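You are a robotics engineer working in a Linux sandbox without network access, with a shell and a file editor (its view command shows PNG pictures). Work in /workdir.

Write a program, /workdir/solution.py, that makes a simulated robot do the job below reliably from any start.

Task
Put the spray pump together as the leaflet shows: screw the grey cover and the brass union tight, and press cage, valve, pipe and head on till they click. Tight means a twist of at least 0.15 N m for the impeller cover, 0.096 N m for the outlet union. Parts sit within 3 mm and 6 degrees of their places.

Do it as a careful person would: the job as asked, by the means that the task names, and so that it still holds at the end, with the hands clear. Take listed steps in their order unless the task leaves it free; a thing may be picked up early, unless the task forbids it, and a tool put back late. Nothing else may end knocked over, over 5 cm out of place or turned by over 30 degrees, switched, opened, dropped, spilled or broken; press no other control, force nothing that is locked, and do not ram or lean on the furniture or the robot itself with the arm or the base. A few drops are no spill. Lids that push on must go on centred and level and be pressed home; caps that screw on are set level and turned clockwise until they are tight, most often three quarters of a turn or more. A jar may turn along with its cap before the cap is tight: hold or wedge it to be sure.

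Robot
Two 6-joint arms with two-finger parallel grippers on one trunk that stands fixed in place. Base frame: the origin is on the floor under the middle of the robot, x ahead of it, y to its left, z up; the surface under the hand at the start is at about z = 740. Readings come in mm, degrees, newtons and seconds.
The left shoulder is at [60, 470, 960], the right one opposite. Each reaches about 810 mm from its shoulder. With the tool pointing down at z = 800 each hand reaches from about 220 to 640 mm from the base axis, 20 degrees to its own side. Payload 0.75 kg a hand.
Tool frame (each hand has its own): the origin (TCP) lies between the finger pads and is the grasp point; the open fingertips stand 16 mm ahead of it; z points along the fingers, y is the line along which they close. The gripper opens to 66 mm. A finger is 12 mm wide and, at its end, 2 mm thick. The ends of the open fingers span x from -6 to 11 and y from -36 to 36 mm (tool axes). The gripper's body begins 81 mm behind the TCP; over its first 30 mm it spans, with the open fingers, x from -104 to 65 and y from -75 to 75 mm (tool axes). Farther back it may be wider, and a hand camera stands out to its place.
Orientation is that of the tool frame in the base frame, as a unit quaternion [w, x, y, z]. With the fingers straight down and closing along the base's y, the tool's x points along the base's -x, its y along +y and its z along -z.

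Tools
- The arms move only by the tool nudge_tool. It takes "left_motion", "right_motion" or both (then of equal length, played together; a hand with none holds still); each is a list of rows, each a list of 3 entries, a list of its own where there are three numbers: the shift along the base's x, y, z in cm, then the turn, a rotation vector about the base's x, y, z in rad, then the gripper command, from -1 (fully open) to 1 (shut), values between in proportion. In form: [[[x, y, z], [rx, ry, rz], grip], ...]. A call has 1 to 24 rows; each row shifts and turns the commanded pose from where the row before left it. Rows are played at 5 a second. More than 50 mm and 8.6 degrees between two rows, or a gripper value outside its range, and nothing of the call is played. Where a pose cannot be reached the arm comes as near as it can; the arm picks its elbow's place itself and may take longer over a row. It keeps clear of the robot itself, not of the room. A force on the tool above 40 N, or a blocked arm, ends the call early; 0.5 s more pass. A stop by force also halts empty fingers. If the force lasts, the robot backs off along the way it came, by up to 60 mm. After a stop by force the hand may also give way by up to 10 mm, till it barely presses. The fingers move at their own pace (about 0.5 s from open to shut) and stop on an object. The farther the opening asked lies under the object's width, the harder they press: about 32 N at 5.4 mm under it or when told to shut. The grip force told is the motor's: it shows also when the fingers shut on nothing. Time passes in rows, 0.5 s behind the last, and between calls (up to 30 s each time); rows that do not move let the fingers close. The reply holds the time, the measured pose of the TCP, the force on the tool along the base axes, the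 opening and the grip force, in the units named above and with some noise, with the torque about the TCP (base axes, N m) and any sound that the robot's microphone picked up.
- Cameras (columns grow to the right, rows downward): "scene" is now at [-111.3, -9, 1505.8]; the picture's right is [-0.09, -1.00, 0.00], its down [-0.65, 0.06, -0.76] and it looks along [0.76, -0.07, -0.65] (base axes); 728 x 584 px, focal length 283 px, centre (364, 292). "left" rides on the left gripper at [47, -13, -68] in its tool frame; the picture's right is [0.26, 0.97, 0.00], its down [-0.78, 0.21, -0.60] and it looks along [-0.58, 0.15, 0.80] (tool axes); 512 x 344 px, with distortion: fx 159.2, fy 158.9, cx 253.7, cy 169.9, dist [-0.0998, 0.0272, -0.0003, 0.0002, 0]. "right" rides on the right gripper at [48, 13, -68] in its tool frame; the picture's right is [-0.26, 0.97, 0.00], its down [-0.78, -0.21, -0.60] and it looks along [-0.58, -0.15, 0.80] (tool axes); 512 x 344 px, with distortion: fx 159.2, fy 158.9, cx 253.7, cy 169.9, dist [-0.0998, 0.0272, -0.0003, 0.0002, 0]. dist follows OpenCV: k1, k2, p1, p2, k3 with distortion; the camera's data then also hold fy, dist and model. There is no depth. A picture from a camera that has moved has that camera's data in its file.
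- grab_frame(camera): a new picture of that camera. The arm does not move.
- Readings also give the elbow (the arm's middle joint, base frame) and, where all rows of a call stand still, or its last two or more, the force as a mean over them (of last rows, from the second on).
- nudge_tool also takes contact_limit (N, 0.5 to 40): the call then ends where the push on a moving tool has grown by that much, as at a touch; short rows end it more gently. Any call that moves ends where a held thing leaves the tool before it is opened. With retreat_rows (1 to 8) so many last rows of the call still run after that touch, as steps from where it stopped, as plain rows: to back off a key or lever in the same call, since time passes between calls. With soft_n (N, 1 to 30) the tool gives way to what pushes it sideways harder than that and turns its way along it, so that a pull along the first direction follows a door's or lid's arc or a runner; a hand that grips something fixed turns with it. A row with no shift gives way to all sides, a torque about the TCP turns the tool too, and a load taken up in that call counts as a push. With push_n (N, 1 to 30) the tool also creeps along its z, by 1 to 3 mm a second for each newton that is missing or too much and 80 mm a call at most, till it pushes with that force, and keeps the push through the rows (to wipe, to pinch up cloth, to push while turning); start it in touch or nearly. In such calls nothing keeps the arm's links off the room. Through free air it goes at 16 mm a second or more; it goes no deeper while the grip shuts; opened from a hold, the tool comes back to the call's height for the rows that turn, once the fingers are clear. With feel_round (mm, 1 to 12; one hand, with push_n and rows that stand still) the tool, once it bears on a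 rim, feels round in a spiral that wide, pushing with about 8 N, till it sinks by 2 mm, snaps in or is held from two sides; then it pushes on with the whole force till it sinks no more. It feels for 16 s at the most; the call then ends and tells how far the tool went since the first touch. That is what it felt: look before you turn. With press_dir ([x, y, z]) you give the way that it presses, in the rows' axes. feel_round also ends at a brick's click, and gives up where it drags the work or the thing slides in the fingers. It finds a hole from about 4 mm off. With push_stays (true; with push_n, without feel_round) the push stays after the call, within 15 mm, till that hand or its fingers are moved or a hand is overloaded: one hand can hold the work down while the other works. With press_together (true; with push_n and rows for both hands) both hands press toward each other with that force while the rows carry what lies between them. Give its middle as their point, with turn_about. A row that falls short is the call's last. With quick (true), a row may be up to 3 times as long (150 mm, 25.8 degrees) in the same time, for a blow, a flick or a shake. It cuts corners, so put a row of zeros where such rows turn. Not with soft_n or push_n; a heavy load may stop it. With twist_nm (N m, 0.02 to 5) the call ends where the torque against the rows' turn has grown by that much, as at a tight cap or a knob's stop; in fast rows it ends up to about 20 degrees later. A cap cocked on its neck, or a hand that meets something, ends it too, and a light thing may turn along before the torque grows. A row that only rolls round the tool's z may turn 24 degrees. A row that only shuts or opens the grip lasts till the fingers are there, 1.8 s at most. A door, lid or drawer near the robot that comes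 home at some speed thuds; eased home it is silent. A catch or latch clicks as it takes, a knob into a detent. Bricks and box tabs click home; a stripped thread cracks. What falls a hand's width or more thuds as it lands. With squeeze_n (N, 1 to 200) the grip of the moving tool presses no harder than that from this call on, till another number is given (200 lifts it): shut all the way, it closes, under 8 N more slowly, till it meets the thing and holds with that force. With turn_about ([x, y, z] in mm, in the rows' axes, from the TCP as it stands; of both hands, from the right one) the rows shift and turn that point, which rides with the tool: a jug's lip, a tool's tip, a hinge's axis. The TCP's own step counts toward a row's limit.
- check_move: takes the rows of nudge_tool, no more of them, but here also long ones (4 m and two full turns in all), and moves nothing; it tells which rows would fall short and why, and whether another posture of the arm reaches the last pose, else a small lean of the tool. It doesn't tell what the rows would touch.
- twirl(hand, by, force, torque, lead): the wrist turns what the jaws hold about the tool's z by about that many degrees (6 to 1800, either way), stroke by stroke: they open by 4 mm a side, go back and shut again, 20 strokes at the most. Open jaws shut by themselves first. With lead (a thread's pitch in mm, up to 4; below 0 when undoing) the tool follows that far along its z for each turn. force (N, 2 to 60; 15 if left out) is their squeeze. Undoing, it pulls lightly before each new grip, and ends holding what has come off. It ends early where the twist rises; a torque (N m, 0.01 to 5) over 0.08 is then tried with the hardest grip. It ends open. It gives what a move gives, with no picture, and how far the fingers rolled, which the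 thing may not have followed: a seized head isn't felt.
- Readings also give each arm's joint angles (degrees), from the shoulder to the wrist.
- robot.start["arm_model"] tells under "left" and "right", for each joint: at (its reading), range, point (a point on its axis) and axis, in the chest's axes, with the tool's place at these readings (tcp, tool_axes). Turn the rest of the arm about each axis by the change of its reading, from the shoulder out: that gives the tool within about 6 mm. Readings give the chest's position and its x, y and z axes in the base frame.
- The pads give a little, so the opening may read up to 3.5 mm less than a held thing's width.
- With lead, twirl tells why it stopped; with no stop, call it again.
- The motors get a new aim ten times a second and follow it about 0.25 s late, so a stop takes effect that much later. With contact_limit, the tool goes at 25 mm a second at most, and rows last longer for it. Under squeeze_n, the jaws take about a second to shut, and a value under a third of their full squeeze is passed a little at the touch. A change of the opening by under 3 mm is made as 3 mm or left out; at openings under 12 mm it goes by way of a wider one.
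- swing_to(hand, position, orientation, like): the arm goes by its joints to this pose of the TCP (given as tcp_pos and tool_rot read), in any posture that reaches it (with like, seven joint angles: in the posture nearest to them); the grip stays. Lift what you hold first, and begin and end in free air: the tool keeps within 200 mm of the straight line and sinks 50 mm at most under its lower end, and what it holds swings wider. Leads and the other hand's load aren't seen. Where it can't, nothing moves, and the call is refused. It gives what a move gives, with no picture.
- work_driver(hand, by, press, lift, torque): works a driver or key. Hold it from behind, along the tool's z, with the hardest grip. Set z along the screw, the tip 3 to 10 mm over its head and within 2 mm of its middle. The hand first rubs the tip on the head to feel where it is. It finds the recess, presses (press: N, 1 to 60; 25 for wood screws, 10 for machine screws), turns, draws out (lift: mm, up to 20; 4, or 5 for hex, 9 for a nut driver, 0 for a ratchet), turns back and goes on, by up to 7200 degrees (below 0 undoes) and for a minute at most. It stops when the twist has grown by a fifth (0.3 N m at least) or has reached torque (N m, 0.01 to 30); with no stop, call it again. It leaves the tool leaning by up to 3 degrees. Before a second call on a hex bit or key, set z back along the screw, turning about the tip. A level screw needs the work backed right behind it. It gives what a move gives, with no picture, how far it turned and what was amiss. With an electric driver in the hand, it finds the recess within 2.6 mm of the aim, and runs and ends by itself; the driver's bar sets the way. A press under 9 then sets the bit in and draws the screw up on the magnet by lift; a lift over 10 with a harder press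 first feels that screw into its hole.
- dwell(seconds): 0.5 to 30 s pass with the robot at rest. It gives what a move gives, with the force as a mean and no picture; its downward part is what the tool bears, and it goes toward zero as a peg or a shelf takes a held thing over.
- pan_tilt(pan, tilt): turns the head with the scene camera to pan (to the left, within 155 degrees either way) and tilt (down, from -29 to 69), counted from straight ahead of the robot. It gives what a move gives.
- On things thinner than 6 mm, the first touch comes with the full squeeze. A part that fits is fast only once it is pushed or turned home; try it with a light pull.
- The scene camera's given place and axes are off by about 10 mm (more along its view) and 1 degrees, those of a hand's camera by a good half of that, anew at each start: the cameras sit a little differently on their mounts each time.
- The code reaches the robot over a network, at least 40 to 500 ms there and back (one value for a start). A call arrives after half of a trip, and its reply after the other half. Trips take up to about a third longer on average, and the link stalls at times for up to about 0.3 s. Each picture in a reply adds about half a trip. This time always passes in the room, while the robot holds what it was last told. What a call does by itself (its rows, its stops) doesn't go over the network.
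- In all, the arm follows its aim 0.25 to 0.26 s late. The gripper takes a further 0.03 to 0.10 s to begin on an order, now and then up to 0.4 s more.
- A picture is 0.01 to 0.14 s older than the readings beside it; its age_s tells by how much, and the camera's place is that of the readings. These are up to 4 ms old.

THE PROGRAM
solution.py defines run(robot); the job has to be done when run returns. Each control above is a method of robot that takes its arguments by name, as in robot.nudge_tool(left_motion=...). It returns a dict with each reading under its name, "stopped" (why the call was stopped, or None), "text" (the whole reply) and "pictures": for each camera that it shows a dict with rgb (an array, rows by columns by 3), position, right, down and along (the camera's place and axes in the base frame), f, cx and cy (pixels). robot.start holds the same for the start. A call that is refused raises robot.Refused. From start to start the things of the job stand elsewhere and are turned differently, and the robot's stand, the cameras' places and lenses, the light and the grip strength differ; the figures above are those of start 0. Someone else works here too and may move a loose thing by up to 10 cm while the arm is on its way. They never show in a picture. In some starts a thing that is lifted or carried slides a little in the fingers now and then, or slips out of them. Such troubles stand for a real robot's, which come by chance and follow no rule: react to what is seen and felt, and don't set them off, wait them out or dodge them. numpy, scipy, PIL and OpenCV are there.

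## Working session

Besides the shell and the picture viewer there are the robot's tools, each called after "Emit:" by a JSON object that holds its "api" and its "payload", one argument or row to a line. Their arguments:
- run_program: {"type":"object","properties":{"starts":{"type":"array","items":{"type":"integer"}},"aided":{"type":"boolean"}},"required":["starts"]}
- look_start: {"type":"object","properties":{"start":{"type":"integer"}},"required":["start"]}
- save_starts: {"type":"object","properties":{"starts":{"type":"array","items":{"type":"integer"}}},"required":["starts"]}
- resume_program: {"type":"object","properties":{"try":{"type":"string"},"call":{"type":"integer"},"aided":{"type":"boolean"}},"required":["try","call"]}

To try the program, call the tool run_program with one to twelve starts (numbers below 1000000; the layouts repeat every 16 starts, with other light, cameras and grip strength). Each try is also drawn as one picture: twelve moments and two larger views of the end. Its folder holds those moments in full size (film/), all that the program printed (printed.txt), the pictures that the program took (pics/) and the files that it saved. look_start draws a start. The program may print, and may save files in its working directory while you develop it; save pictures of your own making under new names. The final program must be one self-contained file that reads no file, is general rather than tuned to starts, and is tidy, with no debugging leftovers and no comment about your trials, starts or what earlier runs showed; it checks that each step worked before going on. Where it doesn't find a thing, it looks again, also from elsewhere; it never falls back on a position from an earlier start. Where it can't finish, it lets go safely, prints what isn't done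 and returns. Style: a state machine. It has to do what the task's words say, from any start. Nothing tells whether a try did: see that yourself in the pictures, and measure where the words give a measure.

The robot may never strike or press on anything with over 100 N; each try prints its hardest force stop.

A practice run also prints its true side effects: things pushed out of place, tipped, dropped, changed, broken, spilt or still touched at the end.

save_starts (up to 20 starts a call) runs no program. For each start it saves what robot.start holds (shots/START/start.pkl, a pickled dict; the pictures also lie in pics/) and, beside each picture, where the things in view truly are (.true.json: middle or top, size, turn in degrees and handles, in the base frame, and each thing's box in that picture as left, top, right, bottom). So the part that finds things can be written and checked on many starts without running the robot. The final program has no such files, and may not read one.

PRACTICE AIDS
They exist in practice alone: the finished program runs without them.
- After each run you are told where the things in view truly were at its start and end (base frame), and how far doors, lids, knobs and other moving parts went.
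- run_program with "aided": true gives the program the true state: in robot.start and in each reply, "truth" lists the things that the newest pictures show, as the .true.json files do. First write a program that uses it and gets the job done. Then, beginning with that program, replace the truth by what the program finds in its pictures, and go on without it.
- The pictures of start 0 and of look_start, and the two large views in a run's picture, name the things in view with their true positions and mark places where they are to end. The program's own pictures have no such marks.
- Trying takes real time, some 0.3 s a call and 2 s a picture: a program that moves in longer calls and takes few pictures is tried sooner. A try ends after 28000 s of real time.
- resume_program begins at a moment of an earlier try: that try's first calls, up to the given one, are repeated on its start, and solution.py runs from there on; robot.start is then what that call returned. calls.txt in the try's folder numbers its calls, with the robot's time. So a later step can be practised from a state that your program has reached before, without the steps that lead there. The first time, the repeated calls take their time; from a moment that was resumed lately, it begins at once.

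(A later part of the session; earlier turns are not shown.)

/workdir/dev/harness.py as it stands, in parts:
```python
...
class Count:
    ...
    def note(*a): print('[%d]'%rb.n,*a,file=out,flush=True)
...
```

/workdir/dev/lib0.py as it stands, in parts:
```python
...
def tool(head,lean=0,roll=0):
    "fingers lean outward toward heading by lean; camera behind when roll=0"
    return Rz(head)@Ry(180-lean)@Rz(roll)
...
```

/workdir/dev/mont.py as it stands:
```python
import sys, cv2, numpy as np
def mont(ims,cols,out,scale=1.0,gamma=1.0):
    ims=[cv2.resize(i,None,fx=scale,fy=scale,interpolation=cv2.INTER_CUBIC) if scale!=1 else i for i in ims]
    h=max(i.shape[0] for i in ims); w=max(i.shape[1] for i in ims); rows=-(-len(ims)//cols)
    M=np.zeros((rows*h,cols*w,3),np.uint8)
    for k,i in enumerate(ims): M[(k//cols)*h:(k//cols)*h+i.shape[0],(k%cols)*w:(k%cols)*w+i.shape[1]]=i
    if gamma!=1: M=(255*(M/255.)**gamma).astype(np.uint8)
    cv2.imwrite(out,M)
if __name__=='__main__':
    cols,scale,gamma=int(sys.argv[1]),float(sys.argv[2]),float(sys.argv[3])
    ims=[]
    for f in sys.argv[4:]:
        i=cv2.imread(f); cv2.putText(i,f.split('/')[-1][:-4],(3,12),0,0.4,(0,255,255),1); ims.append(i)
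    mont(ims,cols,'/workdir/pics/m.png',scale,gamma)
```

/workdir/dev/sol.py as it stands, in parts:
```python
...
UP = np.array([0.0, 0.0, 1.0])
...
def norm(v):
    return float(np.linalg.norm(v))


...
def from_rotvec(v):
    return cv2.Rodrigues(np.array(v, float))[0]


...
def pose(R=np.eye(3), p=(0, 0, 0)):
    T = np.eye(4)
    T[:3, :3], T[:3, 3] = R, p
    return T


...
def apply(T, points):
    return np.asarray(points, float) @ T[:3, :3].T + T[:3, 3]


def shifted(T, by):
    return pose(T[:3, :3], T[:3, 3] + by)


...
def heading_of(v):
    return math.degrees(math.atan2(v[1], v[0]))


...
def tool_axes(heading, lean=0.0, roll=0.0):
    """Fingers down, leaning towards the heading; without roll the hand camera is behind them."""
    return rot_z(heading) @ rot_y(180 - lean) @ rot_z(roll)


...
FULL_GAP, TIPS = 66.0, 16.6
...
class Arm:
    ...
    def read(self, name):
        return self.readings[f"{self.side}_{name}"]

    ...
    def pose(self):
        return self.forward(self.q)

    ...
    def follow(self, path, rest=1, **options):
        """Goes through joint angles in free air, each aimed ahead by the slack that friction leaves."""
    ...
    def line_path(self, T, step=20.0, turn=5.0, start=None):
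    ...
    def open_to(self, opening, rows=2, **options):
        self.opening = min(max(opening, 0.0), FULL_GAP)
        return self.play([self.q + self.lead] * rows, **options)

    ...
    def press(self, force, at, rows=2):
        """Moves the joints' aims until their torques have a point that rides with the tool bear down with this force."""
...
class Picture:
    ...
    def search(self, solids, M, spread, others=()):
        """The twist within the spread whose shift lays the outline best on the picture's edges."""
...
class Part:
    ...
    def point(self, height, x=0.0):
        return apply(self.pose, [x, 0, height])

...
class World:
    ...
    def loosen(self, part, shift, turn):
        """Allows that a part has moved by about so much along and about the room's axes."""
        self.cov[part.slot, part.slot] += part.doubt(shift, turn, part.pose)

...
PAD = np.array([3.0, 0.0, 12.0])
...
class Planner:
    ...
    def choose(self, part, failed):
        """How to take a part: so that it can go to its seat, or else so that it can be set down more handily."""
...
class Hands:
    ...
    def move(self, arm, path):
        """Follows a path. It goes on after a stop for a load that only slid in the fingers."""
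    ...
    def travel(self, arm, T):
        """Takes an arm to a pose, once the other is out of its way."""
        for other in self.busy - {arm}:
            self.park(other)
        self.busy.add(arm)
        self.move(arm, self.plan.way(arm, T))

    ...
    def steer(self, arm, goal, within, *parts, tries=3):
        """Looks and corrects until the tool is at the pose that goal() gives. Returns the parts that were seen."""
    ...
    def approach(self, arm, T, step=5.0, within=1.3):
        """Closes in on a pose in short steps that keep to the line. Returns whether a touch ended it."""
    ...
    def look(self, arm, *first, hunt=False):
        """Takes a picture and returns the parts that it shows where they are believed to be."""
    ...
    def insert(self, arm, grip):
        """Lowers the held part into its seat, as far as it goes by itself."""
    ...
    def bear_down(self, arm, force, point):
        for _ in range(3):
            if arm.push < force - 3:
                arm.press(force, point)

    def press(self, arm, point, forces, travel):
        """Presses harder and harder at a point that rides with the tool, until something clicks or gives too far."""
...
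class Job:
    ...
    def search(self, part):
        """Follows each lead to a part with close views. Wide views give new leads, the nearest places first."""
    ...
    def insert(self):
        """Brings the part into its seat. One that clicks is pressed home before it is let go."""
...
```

```bash
cd /workdir; cat src/e_world.py src/e_x_find.py
```

```text
# ------------------------------------------------------------------ what is where

def adjoint(T):
    """Takes a twist from the frame T to the frame that T is given in."""
    R = T[:3, :3]
    return np.block([[R, np.cross(T[:3, 3], R.T).T], [np.zeros((3, 3)), R]])


def doubt(shift, turn, axes=np.eye(3), about=(0, 0, 0)):
    """The covariance of a twist, from spreads in mm and degrees along and about axes through a point."""
    to_own = adjoint(pose(axes, about))
    return to_own @ np.diag(np.r_[np.broadcast_to(shift, 3), np.radians(np.broadcast_to(turn, 3))] ** 2) @ to_own.T


class Part:
    """A part of the pump. Its place is kept relative to its holder: an arm, the pump's body or the room (None)."""

    def __init__(self, name, slot):
        self.name, self.slot, self.solids = name, slot, SHAPES[name]
        self.height = max(solid.high for solid in self.solids)
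        self.rims = np.concatenate([solid.rims.reshape(-1, 3) for solid in self.solids])
        self.tint, self.shade, self.rests = LOOKS[name]
        self.holder, self.local = None, None
        self.found, self.guesses = False, []
        self.fastened = self.done = False

    @property
    def rides(self):
        """Whether the part has become one with the body."""
        return self.done and self.holder is not None

    @property
    def pose(self):
        return self.local if self.holder is None else self.holder.pose @ self.local

    @property
    def axis(self):
        return self.pose[:3, 2]

    def point(self, height, x=0.0):
        return apply(self.pose, [x, 0, height])

    @property
    def middle(self):
        return self.point(self.height / 2)

    @property
    def tilt(self):
        return angle_between(self.axis, UP)

    def distance(self, points, T):
        """How far points lie from the part when it is at pose T."""
        own = apply(inverse(T), points)
        return min(solid.distance(own).min() for solid in self.solids)

    def doubt(self, shift, turn, T):
        """The spread of the part at pose T along the room's axes and about its middle. The body stays level."""
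        if self.name == "body":
            turn = np.minimum(turn, [0.5, 0.5, 180])
        return doubt(shift, turn, T[:3, :3].T, UP * self.height / 2)


class World:
    """A Kalman filter over the arms' joint errors, the cameras' mounts and the places of the parts."""

    STEADY_ERROR = np.array([0.7, 0.7, 0.7, 1.5, 1.3, 3.0])
    PASSING_ERROR = np.array([0.07, 0.07, 0.09, 0.15, 0.15, 0.15])

    def __init__(self, robot):
        self.robot, readings = robot, dict(robot.start)
        self.arms = [Arm(robot, side, readings) for side in ("left", "right")]
        slots = (slice(k, k + 6) for k in itertools.count(0, 6))
        self.slots = {arm: (next(slots), next(slots), next(slots)) for arm in self.arms}
        self.parts = {name: Part(name, next(slots)) for name in SHAPES}
        self.body, self.size = self.parts["body"], next(slots).start
        self.cov = np.zeros((self.size, self.size))
        self.passing = {arm: np.zeros(6) for arm in self.arms}
        self.last_look = {arm: arm.q for arm in self.arms}
        for steady, passing, mount in self.slots.values():
            self.cov[steady, steady] = np.diag(self.STEADY_ERROR ** 2)
            self.cov[passing, passing] = np.diag(self.PASSING_ERROR ** 2)
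            self.cov[mount, mount] = doubt([4, 4, 10], 0.45)

    def known(self):
        """The parts that have a place, be it only the one where they were last."""
        return [part for part in self.parts.values() if part.local is not None]

    def missing(self):
        return [part for part in self.parts.values() if not part.found]

    def held(self, arm):
        return next((part for part in self.known() if part.holder is arm), None)

    # the filter

    def sensitivity(self, thing):
        """How the twist of a tool or a part, in its own frame, follows the filter's state."""
        J = np.zeros((6, self.size))
        if isinstance(thing, Arm):
            steady, passing, _ = self.slots[thing]
            per_degree = thing.jacobian(thing.q) * np.repeat([1000, 1], 3)[:, None] * math.radians(1)
            J[:, steady] = J[:, passing] = adjoint(pose(thing.pose[:3, :3].T)) @ per_degree
        elif thing is not None:
            J = adjoint(inverse(thing.local)) @ self.sensitivity(thing.holder)
            J[:, thing.slot] += np.eye(6)
        return J

    def as_seen(self, arm, thing):
        """A tool's or a part's pose in the camera's frame, and how its twist there follows the filter's state."""
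        camera = adjoint(inverse(arm.mount)) @ self.sensitivity(arm)
        camera[:, self.slots[arm][2]] += np.eye(6)
        M = inverse(arm.camera) @ thing.pose
        return M, self.sensitivity(thing) - adjoint(inverse(M)) @ camera

    def correct(self, J, information, pull):
        gain = self.cov @ J.T @ np.linalg.inv(np.eye(len(J)) + information @ J @ self.cov @ J.T)
        change = gain @ pull
        self.cov -= gain @ information @ J @ self.cov
        self.cov = (self.cov + self.cov.T) / 2
        for arm, (steady, passing, mount) in self.slots.items():
            arm.offset = arm.offset + change[steady] + change[passing]
            self.passing[arm] += change[passing]
            arm.mount = arm.mount @ from_twist(change[mount])
        for part in self.known():
            part.local = part.local @ from_twist(change[part.slot])

    def assume(self, part, point, direction, value, spread):
        """Takes in that a point of a part (or, for None, its axis) has about this value along a direction of its holder."""
        own = direction @ part.local[:3, :3]
        J = np.zeros((1, self.size))
        J[0, part.slot] = np.r_[0, 0, 0, np.cross(UP, own)] if point is None else np.r_[own, np.cross(point, own)]
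        now = direction @ (part.local[:3, 2] if point is None else apply(part.local, point))
        self.correct(J, np.eye(1) / spread ** 2, np.array([value - now]) / spread ** 2)

    def put(self, part, T, spread, holder=None):
        """Starts a part's estimate afresh."""
        part.holder, part.local = holder, T if holder is None else inverse(holder.pose) @ T
        part.found, part.guesses = True, []
        self.cov[part.slot] = self.cov[:, part.slot] = 0
        self.cov[part.slot, part.slot] = spread

    def loosen(self, part, shift, turn):
        """Allows that a part has moved by about so much along and about the room's axes."""
        self.cov[part.slot, part.slot] += part.doubt(shift, turn, part.pose)

    def hand_over(self, part, holder):
        local = part.pose if holder is None else inverse(holder.pose) @ part.pose
        F = np.eye(self.size)
        F[part.slot] = self.sensitivity(part) - adjoint(inverse(local)) @ self.sensitivity(holder)
        self.cov = F @ self.cov @ F.T
        part.holder, part.local = holder, local

    def forget(self, part):
        if part.holder is not None:
            self.hand_over(part, None)
        part.found, part.guesses = False, []

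    def rest(self, part):
        """Takes in that a loose part rests on the table or a board, and that it stands or lies level if it nearly does."""
        is_body = part is self.body
        if part.tilt < 8:
            for direction in np.eye(3)[:2]:
                self.assume(part, None, direction, 0, math.radians(0.2 if is_body else 2))
        elif abs(part.tilt - 90) < 8 and 90 in part.rests:
            self.assume(part, None, UP, 0, math.radians(4))
        lowest = np.zeros(3) if part.tilt < 8 else part.rims[(part.rims @ part.local[2, :3]).argmin()]
        floor, spread = (TABLE, 0.3) if is_body else (BOSS, 10) if part.name == "seal" else (TABLE + 5, 5)
        self.assume(part, lowest, UP, floor, spread)

    # pictures

    def snap(self, arm, blank=True):
        """Takes a picture. The passing part of the joints' errors fades with the way that the arm has come."""
        reply = self.robot.grab_frame(camera=arm.side)
        shot = reply["pictures"][arm.side]
        picture = Picture(shot)
        axes = Rotation.from_matrix(np.c_[shot["right"], shot["down"], shot["along"]]).as_matrix()
        arm.note(pose(axes, shot["position"]) @ inverse(arm.told_mount))
        arm.listen(reply)
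        passing, kept = self.slots[arm][1], 0.9 * math.exp(-norm(arm.q - self.last_look[arm]) / 25)
        self.cov[passing] *= kept
        self.cov[:, passing] *= kept
        self.cov[passing, passing] += np.diag(self.PASSING_ERROR ** 2) * (1 - kept ** 2)
        arm.offset = arm.offset - (1 - kept) * self.passing[arm]
        self.passing[arm] *= kept
        self.last_look[arm] = arm.q
        if blank:
            picture.blank([apply(inverse(arm.mount), hull) for side in (-1, 1) for hull in Finger(side, arm.gap).hulls])
            picture.balance(arm.camera)
        return picture

    def see_fingers(self, arm):
        """Finds how the camera sits on its mount from where the fingers show."""
        picture = self.snap(arm, blank=False)
        M, J = self.as_seen(arm, arm)
        fit = picture.fit([Finger(side, arm.gap) for side in (-1, 1)], M, J @ self.cov @ J.T)
        if fit.agreement > 0.7:
            self.correct(J, 0.3 * fit.information, 0.3 * fit.pull)
        return fit.agreement > 0.7

    def screens(self, arm, part):
        """The parts that may hide the given one, posed in the camera's frame."""
        to_camera = inverse(arm.camera)
        return [(other.solids, to_camera @ other.pose) for other in self.known() if other.found and other is not part]

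    def rating(self, picture, part, fit):
        """How well a fit shows the part: above 0.65 if its edges agree, or half agree and its colour is there."""
        if fit.size < 12 or fit.agreement < 0.33:
            return 0.0
        return fit.agreement + max(0.1, 0.5 * picture.likeness(picture.stain(part.tint), part.solids, fit.pose)[0])

    def see(self, arm, picture, part, doubted=False):
        """Improves the estimates with a part's outline, if the picture shows it where it is believed to be.

        A doubted part is taken to have shifted if it fits clearly better a little way off.
        """
        M, J = self.as_seen(arm, part)
        spread, screens = J @ self.cov @ J.T, self.screens(arm, part)
        fit = picture.fit(part.solids, M, spread, screens)
        if doubted and fit.agreement < 0.8:
            slip = part.doubt([3, 3, 0.3] if part is self.body and part.holder is None else 2.5, 6, part.pose)
            wider = picture.fit(part.solids, M, spread + slip, screens)
            if wider.agreement > max(0.62, fit.agreement + 0.16) and wider.size > max(20, 0.8 * fit.size):
                self.cov[part.slot, part.slot] += slip
                fit = wider
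        good = fit.surprise < 5 and self.rating(picture, part, fit) > 0.65
        if good:
            self.correct(J, fit.information, fit.pull)
        return good

    def adopt(self, arm, picture, part, T, holder=None):
        """Starts a part's estimate from a pose at which a picture shows it."""
        self.put(part, T, part.doubt(20 if holder is None else 3, 6, T), holder)
        M, J = self.as_seen(arm, part)
        fit = picture.fit(part.solids, M, part.doubt(2, 3, T), self.screens(arm, part), np.zeros(6))
        self.correct(J, fit.information, fit.pull)
        if holder is None:
            self.rest(part)

    def refind(self, arm, picture, part, poses, shift, turn):
        """Tries poses for a part that is not quite where it was believed, and keeps the best if it fits."""
        to_camera, screens = inverse(arm.camera), self.screens(arm, part)
        fits = [picture.fit(part.solids, to_camera @ T, part.doubt(shift, turn, T), screens) for T in poses]
        best = max(fits, key=lambda fit: self.rating(picture, part, fit) - 0.02 * fit.surprise)
        good = self.rating(picture, part, best) > 0.8
        if good:
            self.adopt(arm, picture, part, arm.camera @ best.pose, part.holder)
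        return good

    def hunt(self, arm, picture, seen):
        """Looks for the missing parts. A guess counts once a second picture bears it out."""
        borne_out, seen = [], list(seen)
        for part in self.missing():
            for first in part.guesses:
                second = judge(picture, arm.camera, part, first.pose, 5, 4)
                if min(first.merit, second.merit) > 0.8 and first.merit + second.merit > 2.1:
                    borne_out.append((first.merit + second.merit, part, inverse(arm.camera) @ second.pose))
        for _, part, M in sorted(borne_out, key=lambda entry: -entry[0]):
            T = arm.camera @ M
            core = apply(T, part.rims).mean(0, keepdims=True)
            if not part.found and all(norm(other.middle - core) > 14 and other.distance(core, other.pose) > 2 for other in seen):
                self.adopt(arm, picture, part, T)
                seen.append(part)
        for part in self.missing():
            fresh = spot(picture, arm.camera, part, seen)
            part.guesses = [guess for guess in fresh[:8] + part.guesses[:4] if guess.merit > 0.8]


# ------------------------------------------------------------------ finding loose parts

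Guess = namedtuple("Guess", "merit pose")
DISC = np.array([spot for spot in itertools.product(np.linspace(-1, 1, 27), repeat=2) if norm(spot) < 1])


def attitudes(part):
    """The ways in which a loose part may be turned."""
    if part.name == "body":
        return [rot_z(yaw) for yaw in range(0, 360, 12)]
    tilts = (0, 20, 45, 90) if "ring" in part.name or part.name == "seal" else (0, 20, 40, 60, 75, 90, 110, 130, 155, 180)
    return [rot_z(heading) @ rot_y(tilt) for tilt in tilts
            for heading in np.linspace(0, 360, max(1, round(18 * math.sin(math.radians(tilt)))), endpoint=False)]


def oddness(part, R):
    """A handicap for a tilt at which the part needs something to lean on, and a smaller one for not being upright."""
    tilt = angle_between(R[:, 2], UP)
    return min(0.25, min(abs(tilt - rest) for rest in part.rests) / 160) + 0.1 * (abs(tilt - part.rests[0]) > 40)


def wrong_end(picture, part, M):
    """From 0 to 1, how much the cage's end that faces the camera belies its pose: only the closed end is plain."""
    for height, sign in ((0, -1), (31, 1)) if part.name == "cage" else ():
        pixels = picture.pixels(apply(M, np.c_[23 * DISC, np.full(len(DISC), height)]))
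        free = sample(picture.free, pixels) > 0.99
        if sign * unit(inverse(M)[:3, 3] - height * UP)[2] > 0.3 and free.sum() > 100:
            (x, y), light = DISC[free].T, sample(picture.light, pixels)[free]
            shading = np.c_[np.ones(len(x)), x, y, x * x, x * y, y * y]
            darkest = np.percentile(shading @ np.linalg.lstsq(shading, light, rcond=None)[0] - light, 97)
            return np.clip(0.5 + sign * (darkest - 0.3) / 0.08, 0, 1)
    return 0.0


def judge(picture, camera, part, T, shift, turn):
    """Fits a part, guessed at T, to a picture and rates the result by its edges, its colour and how it rests."""
    if part.name != "body" and angle_between(T[:3, 2], UP) < 5:
        turn = 2
    fit = picture.fit(part.solids, inverse(camera) @ T, part.doubt([shift, shift, max(shift, 4)], turn, T))
    if fit.size < 12:
        return Guess(0.0, T)
    inside, around, shade = picture.likeness(picture.stain(part.tint), part.solids, fit.pose)
    T = camera @ fit.pose
    lowest = apply(T, part.rims)[:, 2].min()
    afloat = max(0, TABLE - 3 - lowest, lowest - 3 - (BOSS if part.name == "seal" else BOARD))
    merit = fit.agreement + inside - around - max(0, abs(shade - part.shade) - 0.45) - oddness(part, T[:3, :3]) - afloat / 25
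    return Guess(merit - 0.4 * wrong_end(picture, part, fit.pose), T)


def spot(picture, camera, part, taken=()):
    """Guesses at where a picture shows a loose part, the best first. The taken parts are accounted for already."""
    stain = picture.stain(part.tint) * picture.free
    eye, to_camera, half, guesses = camera[:3, 3], inverse(camera), UP * part.height / 2, []
    for other in taken:
        mask, corner = picture.silhouette(other.solids, to_camera @ other.pose)
        stain[window(grown(mask, 2), -corner, stain.shape) > 0] = 0
    blobs = cv2.morphologyEx(((stain > 0.5) & picture.table).astype(np.uint8), cv2.MORPH_OPEN, np.ones((2, 2), np.uint8))
    floors = {"body": [TABLE], "seal": [TABLE + 4, BOSS]}.get(part.name, [TABLE + 5])

    def resting(R, floor, pixel):
        ray = camera[:3, :3] @ picture.rays(pixel)[0]
        height = floor - ((part.rims - half) @ R[2]).min()
        return pose(R, eye + ray * (height - eye[2]) / min(ray[2], -0.05) - R @ half)

    for *corner, width, height, area in cv2.connectedComponentsWithStats(grown(blobs, 1))[2][1:]:
        box = np.array([width, height])
        pixel = corner + box / 2
        M = to_camera @ resting(np.eye(3), BOARD, pixel)
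        if area < 50 or M[2, 3] < 50 or not 0.2 < area / max(picture.silhouette(part.solids, M)[0].sum(), 1) < 6:
            continue
        rough, chosen = [], []
        for R, floor in itertools.product(attitudes(part), floors):
            cover, shift = picture.slide(stain, part.solids, to_camera @ resting(R, floor, pixel), box)
            rough.append(Guess(cover - oddness(part, R) / 2, resting(R, floor, pixel + shift)))
        upright = rough[:len(floors)] if part.rests[0] == 0 else []
        for merit, T in upright + sorted(rough, key=lambda guess: -guess.merit):
            if merit > 0.2 and len(chosen) < 8 and all(differ(part, T, U) for U in chosen):
                chosen.append(T)
        guesses += [judge(picture, camera, part, T, 2.5, 9) for T in chosen]
    if part.name == "cage" and guesses:
        best = max(guesses, key=lambda guess: guess.merit).pose
        guesses.append(judge(picture, camera, part, best @ pose(rot_y(180), 2 * half), 2.5, 9))
    return sorted(guesses, key=lambda guess: -guess.merit)


def differ(part, T, U):
    """Whether two poses of a part are not the same but for a small turn."""
    axis, half = 0 if part.name == "body" else 2, UP * part.height / 2
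    return angle_between(T[:3, axis], U[:3, axis]) > 17 or norm(apply(T, half) - apply(U, half)) > 12
```

```bash
cd /workdir; cat dev/harness.py dev/x_res.py dev/res.txt dev/part.sh dev/lg.sh dev/ev.py dev/build.py; cat dev/x_wall.py | head -70
```

```text
"logging wrapper round sol.Job; writes log.txt / log.pkl / trace.pkl / checkpoints in the try's folder"
import sys,pickle,os,re,time,traceback; sys.path.insert(0,'/workdir/dev')
from viz import *
import sol
class Count:
    def __init__(s,robot): s.r=robot; s.n=0; s.g=0; s.start=robot.start; s.Refused=robot.Refused; s.tr={}; s.last=None; s.eat(robot.start); s.note=None
    def eat(s,r):
        for t in r.get('truth',[]) or []:
            if t['name'] in NAMES: s.tr[NAMES[t['name']]]=dict(t,n=s.n)
    def __getattr__(s,k):
        def f(**kw):
            s.n+=1; s.g+=k=='grab_frame'; r=getattr(s.r,k)(**kw); s.eat(r); s.last=r
            x=[l for l in r['text'].split('\n') if not re.match(r'(left|right)[_ ]|time|chest|head pan|truth|stops so far|\s*$',l)]
            if k!='grab_frame' and (x or r['stopped']) and s.note: s.note('    !',k,r['stopped'] or '',' | '.join(x)[:150])
            return r
        return f
def relink(J,rb):
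    J.robot=J.world.robot=rb
    for a in J.world.arms: a.robot=rb
def run(robot,resume=None,first=None):
    rb=Count(robot); log=[]; trace=[]; out=open('log.txt','w'); t0=time.process_time()
    if resume:
        J,rb.n,tr=pickle.load(open(resume,'rb')); rb.tr={**tr,**rb.tr}; relink(J,rb)
    else: J=Job(rb)
    W=J.world; H=J.hands
    def note(*a): print('[%d]'%rb.n,*a,file=out,flush=True)
    rb.note=note
    def rel(p):
        t=rb.tr.get(p.name); b=rb.tr.get('body'); s=''
        if p.local is None: return 'unknown'
        c=p.point(TH[p.name]/2)
        if p.name!='body' and W.body.local is not None and norm((c-W.body.point(0,SEATS[p.name].x))[:2])<30:
            x=SEATS[p.name].x; s='est%s/%.0f'%(c-W.body.point(TH[p.name]/2,x),p.tilt)
            if t and b: s+=' true%s/%d'%(np.array(t['centre'])-np.r_[b['centre'][:2],740+TH[p.name]/2]-rot_z(b['yaw'])[:,0]*x,t['tilt'])
        else:
            s='est%s/%.0f/%.0f'%(c.round(),p.tilt,heading_of(p.pose[:3,0] if p.name=='body' else p.axis))
            if t: s+=' true%s/%d/%d'%(np.array(t['centre']),t['tilt'],t['yaw'] if p.name=='body' else wrap(t['yaw']-90))
        return s+('(old)' if t and rb.n-t['n']>3 else '')
    def wrapm(cls,name,after=None,before=None):
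        f0=getattr(cls,name)
        def f(s,*a,**k):
            if before: before(s,*a,**k)
            r=f0(s,*a,**k)
            if after: after(r,s,*a,**k)
            return r
        f.__name__=name; setattr(cls,name,f)
    def snapped(p,s,arm,blank=True):
        log.append(dict(n=rb.n,g=rb.g,truth=rb.last.get('truth'),side=arm.side,gap=arm.gap,mount=arm.mount.copy(),q=arm.q,cam=arm.camera,fits={},parts={q.name:q.pose for q in W.known()},shot={k:v for k,v in rb.last['pictures'][arm.side].items() if k!='rgb'}))
    wrapm(World,'snap',snapped)
    def rated(r,s,pic,part,fit):
        old=log[-1]['fits'].get(part.name)
        if old is None or r>old[4]: log[-1]['fits'][part.name]=(fit.pose,fit.agreement,fit.size,fit.surprise,r)
    wrapm(World,'rating',rated)
    see0=World.see
    def see(s,arm,pic,p,*a):
        T=p.local.copy(); r=see0(s,arm,pic,p,*a); d=norm(apply(T,UP*p.height/2)-apply(p.local,UP*p.height/2)); t=angle_between(T[:3,2],p.local[:3,2])
        if a and a[0] and (d>3 or t>5): note('  jump',p.name,'%.1f/%.0f'%(d,t),rel(p),fits(p))
        return r
    World.see=see
    def fits(*ps): return ' '.join('%s %.2f/%.0f/%.1f'%(p.name[:4],*log[-1]['fits'][p.name][1:4]) for p in ps if p.name in log[-1]['fits'])
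    wrapm(World,'see_fingers',lambda r,s,a: r or note('  fingers NOT seen',a.side))
    wrapm(World,'adopt',lambda r,s,arm,pic,p,*a,**k: note('  adopt',p.name,rel(p)))
    wrapm(World,'refind',lambda r,s,arm,pic,p,*a,**k: r or note('  unseen',p.name,fits(p)))
    wrapm(Planner,'choose',lambda h,s,p,f: note('  hold',h.arm.side,'slant',h.slant,'cost %.0f'%h.cost,'direct' if h.direct else 'stage',h.grip.height))
    def inhand(p): return 'pad%s axis%s'%(apply(inverse(p.local),PAD),(p.local[:3,2]*57).round())
    wrapm(Hands,'take',lambda r,s,p,h: note('  took gap',h.arm.gap,'F',h.arm.push,inhand(p),fits(p)))
    wrapm(Hands,'check_hold',lambda r,s,a,g,*o: note('  held gap',a.gap,'F',a.push,rel(W.held(a)),inhand(W.held(a)),fits(W.held(a),*o)))
    wrapm(Hands,'approach',lambda r,s,a,T,**k: r and note('  touch F',np.array(a.read('wrist_force')),'short by',a.pose[:3,3]-T[:3,3]))
    wrapm(Hands,'tighten',lambda r,s,a,p,w: note('  tighten',r,'q5 %.0f'%a.q[5]))
    wrapm(Arm,'press',lambda r,a,f,at,**k: f and note('    press',f,np.array(a.read('wrist_force')),a.pose[:3,3]))
    play0=Arm.play
    def play(a,aims,**k):
        e=dict(side=a.side,who=sys._getframe(1).f_code.co_name+'<'+sys._getframe(2).f_code.co_name,c0=a.command.copy(),q0=a.q_read.copy(),droop=a.droop.copy(),t0=a.readings['time'],cmds=[q-a.offset+a.droop for q in aims[-1:]],p0=a.pose)
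        r=play0(a,aims,**k); e.update(n=rb.n,q1=a.q_read.copy(),t1=a.readings['time'],p1=a.pose,F=np.array(a.read('wrist_force')),M=np.array(a.read('moment')),gap=a.gap,stop=r,goal=sys._getframe(1).f_locals.get('T')); trace.append(e); return r
    Arm.play=play
    def state(name):
        f0=getattr(Job,name)
        def f(s):
            if name=='next_step':
                relink(J,None); W.arms[0].readings.pop('pictures',None); pickle.dump((J,rb.n,rb.tr),open('ck_%d.pkl'%rb.n,'wb')); relink(J,rb)
                pickle.dump(log,open('log.pkl','wb')); pickle.dump(trace,open('trace.pkl','wb'))
            else: note(name.upper(),J.part.name,rel(J.part) if name in('assess','recover') else 't=%.0f cpu=%.0f'%(W.arms[0].readings['time'],time.process_time()-t0))
            try: return f0(s)
            except (Trouble,rb.Refused) as e: note('TROUBLE',name,e); raise
            except Exception: note('TROUBLE BUG',traceback.format_exc()); raise
        f.__name__=name; setattr(Job,name,f)
    for n in 'prepare survey next_step locate assess accept fetch set_down insert screw unscrew push recover check_base finish'.split(): state(n)
    if resume: Job.prepare=first or (lambda s:s.next_step)
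    try: J.run()
    except Exception: note(traceback.format_exc()); raise
    finally: pickle.dump(log,open('log.pkl','wb')); pickle.dump(trace,open('trace.pkl','wb'))
"resume from a checkpoint named in /workdir/dev/res.txt: 'RUN CALL LASTPART' lines, chosen by start number"
import harness,os,glob,re
from viz import *
def run(robot,first=None):
    s=os.getcwd().split('start')[-1]
    r,c,last=next(l.split() for l in open('/workdir/dev/res.txt') if l.split()[0].endswith('start'+s))
    def begin(J):
        J.__dict__.setdefault('body_moves',0); J.hands.__dict__.setdefault('last_seen',[])
        for p in J.steps: p.solids=SHAPES[p.name]
        J.steps=J.steps[:1+[p.name for p in J.steps].index(last.replace('_',' '))]
        return first(J) if first else J.next_step
    harness.run(robot,resume='/workdir/runs/%s/ck_%s.pkl'%(r,c),first=begin)
047_start40 132 white_ring
#!/bin/bash
# part.sh RUNDIR part : the log lines of one step
awk -v p="$2" '/^\[[0-9]+\] [A-Z_]+ /&&$2!="TROUBLE"{on=index($0,$2" "p)>0} on' /workdir/runs/$1/log.txt | grep -v "stops so far: [0-9]*, the hardest at [0-9]* N$\|LOCATE\|ACCEPT\|press [0-9]\|CHECK_BASE" | sed 's/; the commanded pose.*//; s/  */ /g; s/\[ /[/g; s/ \]/]/g; s/\. / /g; s/\.\]/]/g; s/ cpu=[0-9]*//; s/nudge_tool //; s/stopped in row \([0-9]*\) ([a-z]* hand): /r\1 /; s/the held thing left the tool/LEFT/' | cut -c1-${3:-150}
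#!/bin/bash
# lg.sh RUNDIR from to [all]
awk -v a=${2:-0} -v b=${3:-99999} '{n=$1; gsub(/[\[\]]/,"",n); if (n+0>=a && n+0<=b) print}' /workdir/runs/$1/log.txt | grep -v "stops so far: [0-9]*, the hardest at [0-9]* N$\|LOCATE\|ACCEPT" | if [ -z "$4" ]; then grep -v "  press [0-9]"; else cat; fi | sed 's/; the commanded pose.*//; s/  */ /g; s/\[ /[/g; s/ \]/]/g; s/\. / /g; s/\.\]/]/g; s/ cpu=[0-9]*//; s/nudge_tool //' | cut -c1-170
from viz import *
import pickle
run,a,b,name=sys.argv[1],int(sys.argv[2]),int(sys.argv[3]),sys.argv[4].replace('_',' ')
L=pickle.load(open('/workdir/runs/%s/log.pkl'%run,'rb')); T=pickle.load(open('/workdir/runs/%s/trace.pkl'%run,'rb'))
ev=[]
for e in L:
    if a<=e['n']<=b:
        t={NAMES.get(x['name']):x for x in e['truth'] or []}
        ev.append((e['n'],'  pic %s tilt %s size %s est %s'%(t[name]['centre'],t[name]['tilt'],t[name]['size'],apply(e['parts'][name],[0,0,TH[name]/2])) if name in t else ' pic'))
for e in T:
    if a<=e['n']<=b and (not e['who'].startswith('inch') or 'all' in sys.argv or e['stop']): ev.append((e['n'],'%s tcp%s F%s gap %.1f %s'%(e['who'],e['p1'][:3,3],e['F'],e['gap'],e['stop'][:18] if e['stop'] else '')))
for n,s in sorted(ev): print(n,s)
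import glob,sys
s=''.join(open(f).read() for f in sorted(glob.glob('/workdir/src/*.py')))
open('/workdir/dev/sol.py','w').write(s.rstrip()+'\n')
if len(sys.argv)>1: open('/workdir/solution.py','w').write(s.rstrip()+'\n')
import harness,os,glob,re
from viz import *
def cks(start,run='047'): return sorted(int(re.findall(r'ck_(\d+)',f)[0]) for f in glob.glob('/workdir/runs/%s_start%d/ck_*.pkl'%(run,start)))
def exp(J):
    W,H,rb=J.world,J.hands,J.robot; note=rb.note; seal=W.parts['seal']; J.part=seal
    J.search(seal); arm=W.arms[0]
    def tr(tag):
        H.look(arm,seal); t=rb.tr['seal']; note(tag,'gap',arm.gap,'grip',arm.read('grip_force'),'F',np.array(arm.read('wrist_force')),'tips z %.1f'%(arm.pose[2,3]-TIPS),'est',seal.middle,'true',t['centre'],t['tilt'],t['size'])
    for lean,sq in ((0,200),(8,200),(0,6),(15,6)):
        R=tool_axes(arm.bearing(seal.middle)); R=R@from_rotvec([math.radians(-lean),0,0])
        out=unit(R[:,1]*[1,1,0])
        if (R[:,2]@out)>0: out=-out
        def goal(up=0): return pose(R,seal.point(1.5)+out*22.8+up*UP-R@np.array([3,0,TIPS]))
        arm.opening=15; H.travel(arm,goal(40)); H.look(arm,seal)
        H.move(arm,arm.line_path(goal(12),step=8)); H.steer(arm,lambda:goal(8),1.0,seal)
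        H.approach(arm,goal(-2),step=3); arm.press(4,arm.pose[:3,3]-TIPS*UP); tr('down lean %d sq %d'%(lean,sq))
        arm.open_to(0,rows=5,squeeze_n=sq); tr('shut')
        W.hand_over(seal,arm); arm.press(0,arm.pose[:3,3]-TIPS*UP)
        arm.follow(arm.line_path(shifted(arm.pose,30*UP),step=4)); tr('lifted')
        if rb.tr['seal']['centre'][2]>775:
            arm.follow(arm.line_path(shifted(arm.pose,40*UP),step=20)); arm.roll(60); tr('swung'); return None
        W.forget(seal); arm.open_to(15); J.search(seal)
    return None
def run(robot):
    s=int(os.getcwd().split('start')[-1]); harness.run(robot,resume='/workdir/runs/047_start%d/ck_%d.pkl'%(s,cks(s)[2]),first=exp)
```

```bash
cd /workdir; for s in 33 34 36 37 38 39 40 41 43 44 45 46; do echo "== $s"; dev/part.sh 050_start$s seal 130 | grep -v "ASSESS\|RECOVER\|FETCH\|adopt\|INSERT" | head -${N:-7}; done
```

```text
== 33
[161] hold left slant 0 cost 0 direct 4.8
[181] touch F [-1.6 0.1 10.8] short by [0.3 -0.6 6.1]
[184] took gap 4.4 F 2.4 pad[-20 10.9 7.5] axis[0 2 -57] seal 0.77/64/0.8
[186] held gap 4.4 F -2.9 est[521 195 799]/2/132 true[521 198 799]/1/176 pad[-19.8 10.9 7.7] axis[1 3 -57] seal 0.95/65/0.4
[188] held gap 4.4 F -1.7 est[2.4 -9.9 94.9]/5 true[1.9 -8.6 96.2]/8 pad[-20 10.9 8.4] axis[-1 3 -57] seal 0.80/65/1.0 body 0.66/2
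[214] touch F [-0.3 -0.6 11.4] short by [-0 -0.5 1.1]
[215] held gap 4.4 F 11.4 est[-0.4 -0.1 57.7]/6 true[-1.1 1.4 59.2]/8 pad[-20.1 11 7.4] axis[-1 3 -57] seal 0.83/51/1.0 body 0.78/
== 34
[477] hold left slant 0 cost 1 direct 4.8
[495] touch F [-3.5 1.9 11] short by [0.4 -0.5 6.5]
[498] jump seal 3.4/6 est[522 191 764]/5/105 true[520 187 764]/4/-175 seal 0.81/49/2.7
[498] took gap 0.0 F 4.3 pad[16.7 12.6 9.8] axis[2 5 -57] seal 0.81/49/2.7
[499] TROUBLE fetch it is not in the hand
[508] hold left slant 0 cost 3 direct 4.8
[527] touch F [-5.2 4.3 6.6] short by [-0.1 -0.1 4.4]
== 36
[139] hold left slant 0 cost 0 direct 4.8
[155] touch F [-5.4 2.9 8.3] short by [-0.6 0.1 5.7]
[158] took gap 4.5 F 4.3 pad[15.8 -16.4 6.8] axis[2 1 -57] seal 0.94/60/1.5
[160] held gap 4.2 F -2.4 est[517 201 800]/2/112 true[511 202 800]/1/171 pad[15.6 -16.4 7.3] axis[2 2 -57] seal 0.93/59/0.5
[162] held gap 4.2 F -2.7 est[2.7 -10.2 91.6]/5 true[2.4 -10.4 93.2]/8 pad[15.5 -16.5 7.6] axis[2 3 -57] seal 0.79/60/0.4 body 0.6
[191] touch F [-2.2 0.6 9.8] short by [-0.1 -0.4 2.6]
[192] held gap 4.2 F 9.8 est[0.3 0.1 59.6]/5 true[0.4 0.6 60.2]/6 pad[15.5 -16.6 6.4] axis[1 3 -57] seal 0.90/40/0.9 body 0.81/163
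== 37
[196] hold left slant 0 cost 0 direct 4.8
[216] touch F [-1.3 0.2 11.4] short by [-0.1 -1.1 6.6]
[219] took gap 0.0 F 0.4 pad[-17.4 -9.5 9.8] axis[1 3 -57] seal 0.98/62/2.5
[220] TROUBLE fetch it is not in the hand
[230] hold left slant 0 cost 2 direct 4.8
[250] touch F [0 2.3 6.7] short by [1.2 0.2 5.7]
[253] took gap 0.0 F 5.2 pad[-18.9 -8.5 7.5] axis[4 2 -57] seal 0.62/61/2.3
== 38
[165] hold left slant 0 cost 0 direct 4.8
[188] touch F [-4 2.8 9.6] short by [1.5 -1.1 6.1]
[191] took gap 3.8 F 3.6 pad[21.8 6 7.7] axis[0 2 -57] seal 0.72/61/0.6
[193] held gap 3.8 F -2.5 est[517 188 804]/2/88 true[520 183 803]/2/177 pad[21.6 5.9 8.6] axis[-0 4 -57] seal 0.86/63/0.8
[195] held gap 3.8 F -1.9 est[-1.6 -8.8 91.7]/5 true[-1.1 -7.6 93.2]/7 pad[21.9 5.7 9.3] axis[-1 3 -57] seal 0.62/63/1.1 body 0.44
[228] jump seal 3.8/2 est[0.3 0.9 60.2]/4 true[0.5 0.4 60.2]/5 seal 0.89/45/1.5
[228] held gap 3.8 F 4.7 est[-0.1 0.2 60.5]/4 true[0.5 0.4 60.2]/5 pad[21.9 5.2 6.4] axis[-1 6 -57] seal 0.89/45/1.5 body 0.64/185
== 39
[166] hold left slant 0 cost 1 direct 4.8
[186] touch F [0.6 -1.2 5] short by [0.8 -0.7 4.9]
[189] took gap 0.0 F 1.3 pad[-3.3 14.6 -2.3] axis[38 -19 -38] seal 0.55/65/3.6
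[190] TROUBLE fetch it is not in the hand
[199] hold left slant 0 cost 2 direct 4.8
[213] touch F [-4.7 3 10] short by [0.4 -0.5 8.8]
[216] jump seal 9.0/1 est[523 189 762]/26/115 true[519 189 761]/25/169 seal 0.85/64/3.4
== 40
[155] hold left slant 0 cost 0 direct 4.8
[172] touch F [-3.2 1.7 4.8] short by [1 -0.8 5.8]
[175] unseen seal seal 0.27/56/1.6
[175] took gap 0.0 F 0.6 pad[21.6 9.1 1.4] axis[2 0 -57] seal 0.27/56/1.6
[176] TROUBLE fetch it is not in the hand
[185] hold left slant 0 cost 3 direct 4.8
[201] touch F [-3.3 2.9 8.7] short by [0.5 -0.2 7.3]
== 41
[161] hold left slant 0 cost 0 direct 4.8
[177] touch F [-1.4 1.1 9.9] short by [0.3 -0.8 6.5]
[180] jump seal 2.4/7 est[508 194 763]/8/89 true[508 194 764]/4/167 seal 0.80/69/3.0
[180] took gap 0.0 F 2.6 pad[-9.9 21.7 10.4] axis[3 5 -57] seal 0.80/69/3.0
[181] TROUBLE fetch it is not in the hand
[191] hold left slant 0 cost 2 direct 4.8
[206] touch F [-2.3 2.7 8.5] short by [0.6 -0.3 5.3]
== 43
[155] hold left slant 0 cost 0 direct 4.8
[174] touch F [-5.3 3.7 7.8] short by [0.9 -1.1 5.9]
[177] took gap 0.0 F 4.9 pad[-23.1 -1.3 8] axis[1 0 -57] seal 0.95/66/1.0
[178] TROUBLE fetch it is not in the hand
[187] hold left slant 0 cost 2 direct 4.8
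[204] touch F [-4.2 1.1 4.4] short by [1 -0.5 6]
[207] took gap 4.3 F 7.2 pad[-22.1 -5.6 6.4] axis[1 -0 -57] seal 0.93/64/0.5
== 44
[176] hold left slant 0 cost 1 direct 4.8
[204] touch F [3 -1.8 5.1] short by [0.8 -0.2 7.7]
[207] jump seal 3.5/2 est[522 174 763]/2/102 true[517 181 763]/0/-180 seal 0.70/75/3.9
[207] took gap 0.0 F -0.8 pad[-25.1 -7.9 11] axis[-3 -1 -57] seal 0.70/75/3.9
[208] TROUBLE fetch it is not in the hand
[217] hold left slant 0 cost 2 direct 4.8
[236] touch F [-2.5 1.7 5.5] short by [1.7 -1.3 6.8]
== 45
[137] hold left slant 0 cost 2 direct 4.8
[153] touch F [-3 2.1 7.1] short by [1.4 -0.8 6.4]
[156] took gap 4.5 F 4.5 pad[-16.1 16.3 7.2] axis[2 1 -57] seal 0.89/62/0.6
[158] held gap 4.5 F -2.6 est[507 132 797]/2/-113 true[503 137 797]/2/177 pad[-15.8 16.3 7.3] axis[3 1 -57] seal 0.89/62/0.4
[160] held gap 4.5 F -1.4 est[4.5 -8.3 92.2]/3 true[4.4 -9 92.2]/6 pad[-15.5 16.3 7.7] axis[2 3 -57] seal 0.71/63/0.9 body 0.69/26
[161] ! r3 LEFT
[162] TROUBLE insert the left arm was stopped (r3 LEFT
== 46
[142] hold left slant 0 cost 1 direct 4.8
[159] touch F [-4.2 3.3 11.4] short by [0.2 -0.4 6.1]
[162] jump seal 6.9/12 est[522 185 764]/13/74 true[517 192 762]/15/-167 seal 0.88/56/3.1
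[162] took gap 0.0 F 1.6 pad[-4 15.3 7.3] axis[-4 12 -56] seal 0.88/56/3.1
[163] TROUBLE fetch it is not in the hand
[172] hold left slant 0 cost 4 direct 4.8
[189] touch F [-0.4 0.3 4.6] short by [1.1 -0.7 5.1]
```

```bash
cd /workdir; cat src/c_shapes.py | head -120
```

```text
# ------------------------------------------------------------------ shapes

class Solid:
    """An outline of (radius, height) corners, swept round an upright axis or round a rectangle."""

    HALO = 25

    def __init__(self, outline, x=0.0, half=(0.0, 0.0), sharp=True):
        self.outline, self.sharp = np.array(outline, float), sharp
        self.foot, self.half = np.array([x, 0.0, 0.0]), np.array(half, float)
        (_, self.low), (self.radius, self.high) = self.outline.min(0), self.outline.max(0)
        self.middle = self.foot + UP * (self.low + self.high) / 2
        self.bound = math.hypot(self.radius + norm(half), (self.high - self.low) / 2)
        filled = np.zeros((int((self.high - self.low + 2 * self.HALO) * 4), int((self.radius + self.HALO) * 4)), np.uint8)
        cv2.fillPoly(filled, [np.round((self.outline - [0, self.low - self.HALO]) * 4).astype(np.int32)], 1)
        outside, inside = (cv2.distanceTransform(image, cv2.DIST_L2, 5) for image in (1 - filled, filled))
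        self.section = (outside - inside) / 4
        centres, outward = self.ring(16)
        self.rims = np.array([centres + outward * r + UP * z for r, z in self.outline if r > 0])

    def distance(self, points):
        """How far points lie outside the solid, as far as its halo."""
        beyond = np.maximum(np.abs(points[..., :2] - self.foot[:2]) - self.half, 0)
        rows = np.clip((points[..., 2] - self.low + self.HALO) * 4 + 0.5, 0, self.section.shape[0] - 1).astype(int)
        columns = np.minimum(np.hypot(beyond[..., 0], beyond[..., 1]) * 4 + 0.5, self.section.shape[1] - 1).astype(int)
        return self.section[rows, columns]

    def hides(self, points, eye):
        """Which of the points the solid hides from the eye."""
        rays = unit(eye - points)
        nearest = ((self.middle - points) * rays).sum(1)
        close = (np.linalg.norm(points + rays * nearest[:, None] - self.middle, axis=1) < self.bound) & (nearest > -self.bound)
        steps = np.maximum(nearest[close, None] - self.bound, 0.7) + np.arange(0, 2 * self.bound, 1.2)
        close[close] = (self.distance(points[close, None] + rays[close, None] * steps[..., None]) < -0.4).any(1)
        return close

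    def ring(self, count):
        """Centres and outward directions all round the sweep."""
        angles = (np.arange(count) + 0.5) * 2 * np.pi / count
        outward = np.c_[np.cos(angles), np.sin(angles), np.zeros(count)]
        centres = np.sign(outward) * [*self.half, 0]
        if self.half.any():
            along = np.linspace(-0.9, 0.9, 12)[:, None]
            for k, sign in ((0, -1), (0, 1), (1, -1), (1, 1)):
                side = np.eye(3)[k] * sign + 0 * along
                outward = np.vstack([outward, side])
                centres = np.vstack([centres, side * self.half[k] + along * np.eye(3)[1 - k] * self.half[1 - k]])
        return centres + self.foot, outward

    def edges(self, eye):
        """Points, tangents, outward directions and weights of the contours (1) and creases (0.4) that face the eye."""
        following = np.roll(self.outline, -1, 0)
        runs = unit(following - self.outline)
        normals = np.c_[runs[:, 1], -runs[:, 0]]
        cores = {(i * self.half[0], j * self.half[1], 0) for i in (-1, 1) for j in (-1, 1)}
        found = []
        for k, ((r, z), (r_next, z_next)) in enumerate(zip(self.outline, following)):
            if r == 0:
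                continue
            centres, outward = self.ring(16 if r < 8 else 24 if r < 13 else 44)
            points = centres + outward * r + UP * z
            rays = unit(eye - points)
            rays = np.c_[(rays * outward).sum(1), rays[:, 2]]
            before, after = rays @ normals[k - 1], rays @ normals[k]
            bend = runs[k - 1, 0] * runs[k, 1] - runs[k - 1, 1] * runs[k, 0]
            level = max(abs(normals[k - 1, 1]), abs(normals[k, 1])) > 0.95
            crease = (np.minimum(before, after) > 0.15) & (abs(bend) > (0.5 if level else 0.8))
            away = normals[k - 1] + normals[k]
            found.append((points, np.cross(UP, outward), outward * away[0] + UP * away[1],
                          np.where((before * after < 0) & (bend > 0), 1.0, 0.4 * crease)))
            if z_next - z < 2.5 or r_next == 0:
                continue
            along = np.linspace(0.12, 0.88, max(2, int((z_next - z) / 2.5)))[:, None]
            for core in np.array(list(cores)):
                seen_from = eye - core - self.foot
                cosine = (r - normals[k, 1] / normals[k, 0] * (seen_from[2] - z)) / (norm(seen_from[:2]) + 1e-9)
                for sign in (-1, 1) if abs(cosine) < 1 else ():
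                    side = rot_z(heading_of(seen_from) + sign * math.degrees(math.acos(cosine)))[:, 0]
                    run = side * (r_next - r) + UP * (z_next - z)
                    found.append((core + self.foot + side * r + UP * z + along * run, unit(run) + 0 * along,
                                  side + 0 * along, np.full(len(along), float((side * core >= 0).all()))))
        return [np.concatenate(column) for column in zip(*found)]


def turned(*corners, **options):
    """A solid without a bore, from the corners of its side."""
    return Solid([(0, corners[0][1]), *corners, (0, corners[-1][1])], **options)


def tube(bore, radius, low, high, **options):
    return Solid([(bore, low), (radius, low), (radius, high), (bore, high)], **options)


class Finger:
    """The straight edges and the hull of one finger, in the tool's frame."""

    EDGES = np.array([[(-1.6, 0.09, 16.41), (-26.79, 7.11, -53.28), (-1, -1, 0)],
                      [(7.69, 1.91, 17.66), (17.79, 23.22, -31.63), (1, 1, 0)],
                      [(7.92, 0.19, 16.77), (-1.6, 0.09, 16.41), (0, -1, 1)]])
    BLADE = np.array([(7.9, 0.1, 16.8), (-1.6, 0.1, 16.4), (7.7, 1.9, 17.7), (-1.8, 1.9, 17.3), (17.8, 23.2, -31.6),
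                      (15.6, 7.0, -35.1), (-26.8, 7.1, -53.3), (-19.0, 23.2, -31.6), (-26.8, 27.0, -53.3)])
    ROOT = np.array([(x, y, z) for y in (7.5, 29.0) for x, z in ((16, -33), (25, -42), (25, -56), (18, -71), (-22, -71), (-27, -53))])

    def __init__(self, side, gap):
        self.mirror, self.shift = np.array([1, side, 1]), np.array([0, side * gap / 2, 0])
        self.hulls = [hull * self.mirror + self.shift for hull in (self.BLADE, self.ROOT)]
        self.sharp = True

    def edges(self, eye):
        found = []
        for (start, end, outward), count in zip(self.EDGES * self.mirror, (24, 24, 4)):
            along = np.linspace(0.06, 0.94, count)[:, None]
            found.append((self.shift + start + along * (end - start), unit(end - start) + 0 * along, outward + 0 * along, np.ones(count)))
        return [np.concatenate(column) for column in zip(*found)]


@functools.lru_cache(maxsize=64)
def hand_points(gap):
```

```bash
cd /workdir; for s in 37 43 44 41 39 40 46 34; do echo $s $(ls runs/050_start$s/ | grep ck_ | sed 's/ck_//; s/.pkl//' | sort -n | tr '\n' ' '); done; cat dev/viz.py | head -30
cat > dev/x_wall2.py <<'E'
import harness,os,glob,re,random
from viz import *
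def cks(start,run='050'): return sorted(int(re.findall(r'ck_(\d+)',f)[0]) for f in glob.glob('/workdir/runs/%s_start%d/ck_*.pkl'%(run,start)))
def exp(J):
    W,H,rb=J.world,J.hands,J.robot; note=rb.note; seal=W.parts['seal']; J.part=seal
    J.search(seal); hold=J.plan.choose(seal,[]); arm=hold.arm
    def tr(tag):
        H.look(arm,seal); t=rb.tr['seal']; note(tag,'gap',arm.gap,'F',np.array(arm.read('wrist_force')),'tips over est foot %.1f'%(apply(arm.pose,[3,0,TIPS])[2]-seal.pose[2,3]),'tips z %.1f'%apply(arm.pose,[3,0,TIPS])[2],'true',t['centre'],t['tilt'])
    R0=tool_axes(heading_of(-hold.tool[:3,0]))
    out=-arm.sign*R0[:,1]
    V=eval(open('/workdir/dev/variants.txt').read())
    for lean,force,opening,sq in V:
        R=from_rotvec(np.cross(UP,out)*math.radians(lean))@R0
        def goal(up=0): return pose(R,seal.point(1.5)+out*22.6+up*UP-R@np.array([3,0,TIPS]))
        arm.opening=opening
        if norm(arm.pose[:3,3]-goal()[:3,3])>40: H.travel(arm,goal(40)); H.look(arm,seal)
        H.move(arm,arm.line_path(goal(12),step=8)); H.steer(arm,lambda:goal(9),1.0,seal)
        H.approach(arm,goal(-5),step=3)
        if force: H.bear_down(arm,force+3,apply(arm.pose,PAD)) if force>6 else arm.press(force,apply(arm.pose,PAD))
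        tr('down lean %d F %d op %d sq %d (outer lower by %.1f)'%(lean,force,opening,sq,-(R@[0,-arm.sign*opening,0])[2]))
        arm.open_to(0,rows=5,squeeze_n=sq); tr('   shut')
        arm.open_to(opening,rows=3); arm.press(0,apply(arm.pose,PAD))
        arm.follow(arm.line_path(shifted(arm.pose,12*UP),step=4)); W.loosen(seal,1,2); H.look(arm,seal)
        if rb.tr['seal']['tilt']>8 or rb.tr['seal']['centre'][2]<760: note('displaced',rb.tr['seal']['centre'],rb.tr['seal']['tilt']); return None
    return None
def run(robot):
    s=int(os.getcwd().split('start')[-1]); harness.run(robot,resume='/workdir/runs/050_start%d/ck_%d.pkl'%(s,cks(s)[2]),first=exp)
E
echo "[(12,8,16,200),(12,8,16,200),(20,8,16,200),(20,8,16,200),(6,8,16,200),(12,0,16,200),(0,8,16,200),(0,8,16,200),(0,4,21,200)]" > dev/variants.txt
cat > solution.py <<'E'
import sys; sys.path.insert(0,'/workdir/dev')
import x_wall2
def run(robot): x_wall2.run(robot)
E
```

```text
37 29 64 190 333 553 755 838 904 1164 1265 1346 1400
43 31 70 150 239 367 475 552 624 787 912 980 1047
44 29 66 171 296 422 494 560 624 850 915 1030 1108 1172
41 29 72 157 243 394 505 587 661 812 898 975 1056
39 29 76 161
40 29 66 150
46 29 66 138 231 347 413 460 535 718 814 889 962
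34 29 69 370 408 472 635 763 822 901 964 1107 1167 1320 1384
import sys; sys.path.insert(0,'/workdir/dev')
from sol import *
from mont import mont
NAMES={'pump body':'body','impeller':'impeller','seal ring':'seal','coarse filter ring':'blue ring','fine filter ring':'white ring','impeller cover':'cover','filter cage':'cage','outlet union':'union','check valve':'valve','riser pipe':'pipe','spray head':'head'}
TH={'body':63,'impeller':50,'seal':3.5,'blue ring':14,'white ring':12,'cover':40,'cage':32,'union':34,'valve':40,'pipe':68,'head':30}
np.set_printoptions(precision=1,suppress=True,linewidth=200)
def tpose(t):
    "pose from truth (lying heading = yaw-90; small tilts have unknown direction)"
    n=NAMES[t['name']]; c=np.array(t['centre'],float)
    if t['tilt']<40: R=rot_z(t['yaw'] if n=='body' else 0); 
    else: R=rot_z(t['yaw']-90)@rot_y(t['tilt'])
    if t['tilt']==0: return pose(R,[*c[:2],t['foot_top_z'][0]])
    return pose(R,c-R[:,2]*TH[n]/2)
def overlay(pic,items,scale=2,box=None,gamma=.7):
    "items: (solids,M,others)"
    im=(255*(pic.rgb[:,:,::-1].clip(0,255)/255.)**gamma).astype(np.uint8); im[pic.free<.5]=im[pic.free<.5]*.75+[50,0,0]
    x0,y0,x1,y1=box or (0,0,512,344); im=cv2.resize(im[y0:y1,x0:x1],None,fx=scale,fy=scale,interpolation=cv2.INTER_CUBIC)
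    for so,M,ot in items:
        _,px,_,_,w=pic.outline(so,M,ot)
        for u,k in zip(px,w): cv2.circle(im,tuple(np.round(((u-[x0,y0]+.5)*scale-.5)*8).astype(int)),8,(0,255,0) if k>.9 else (255,0,255),-1,cv2.LINE_AA,3)
    return im
```

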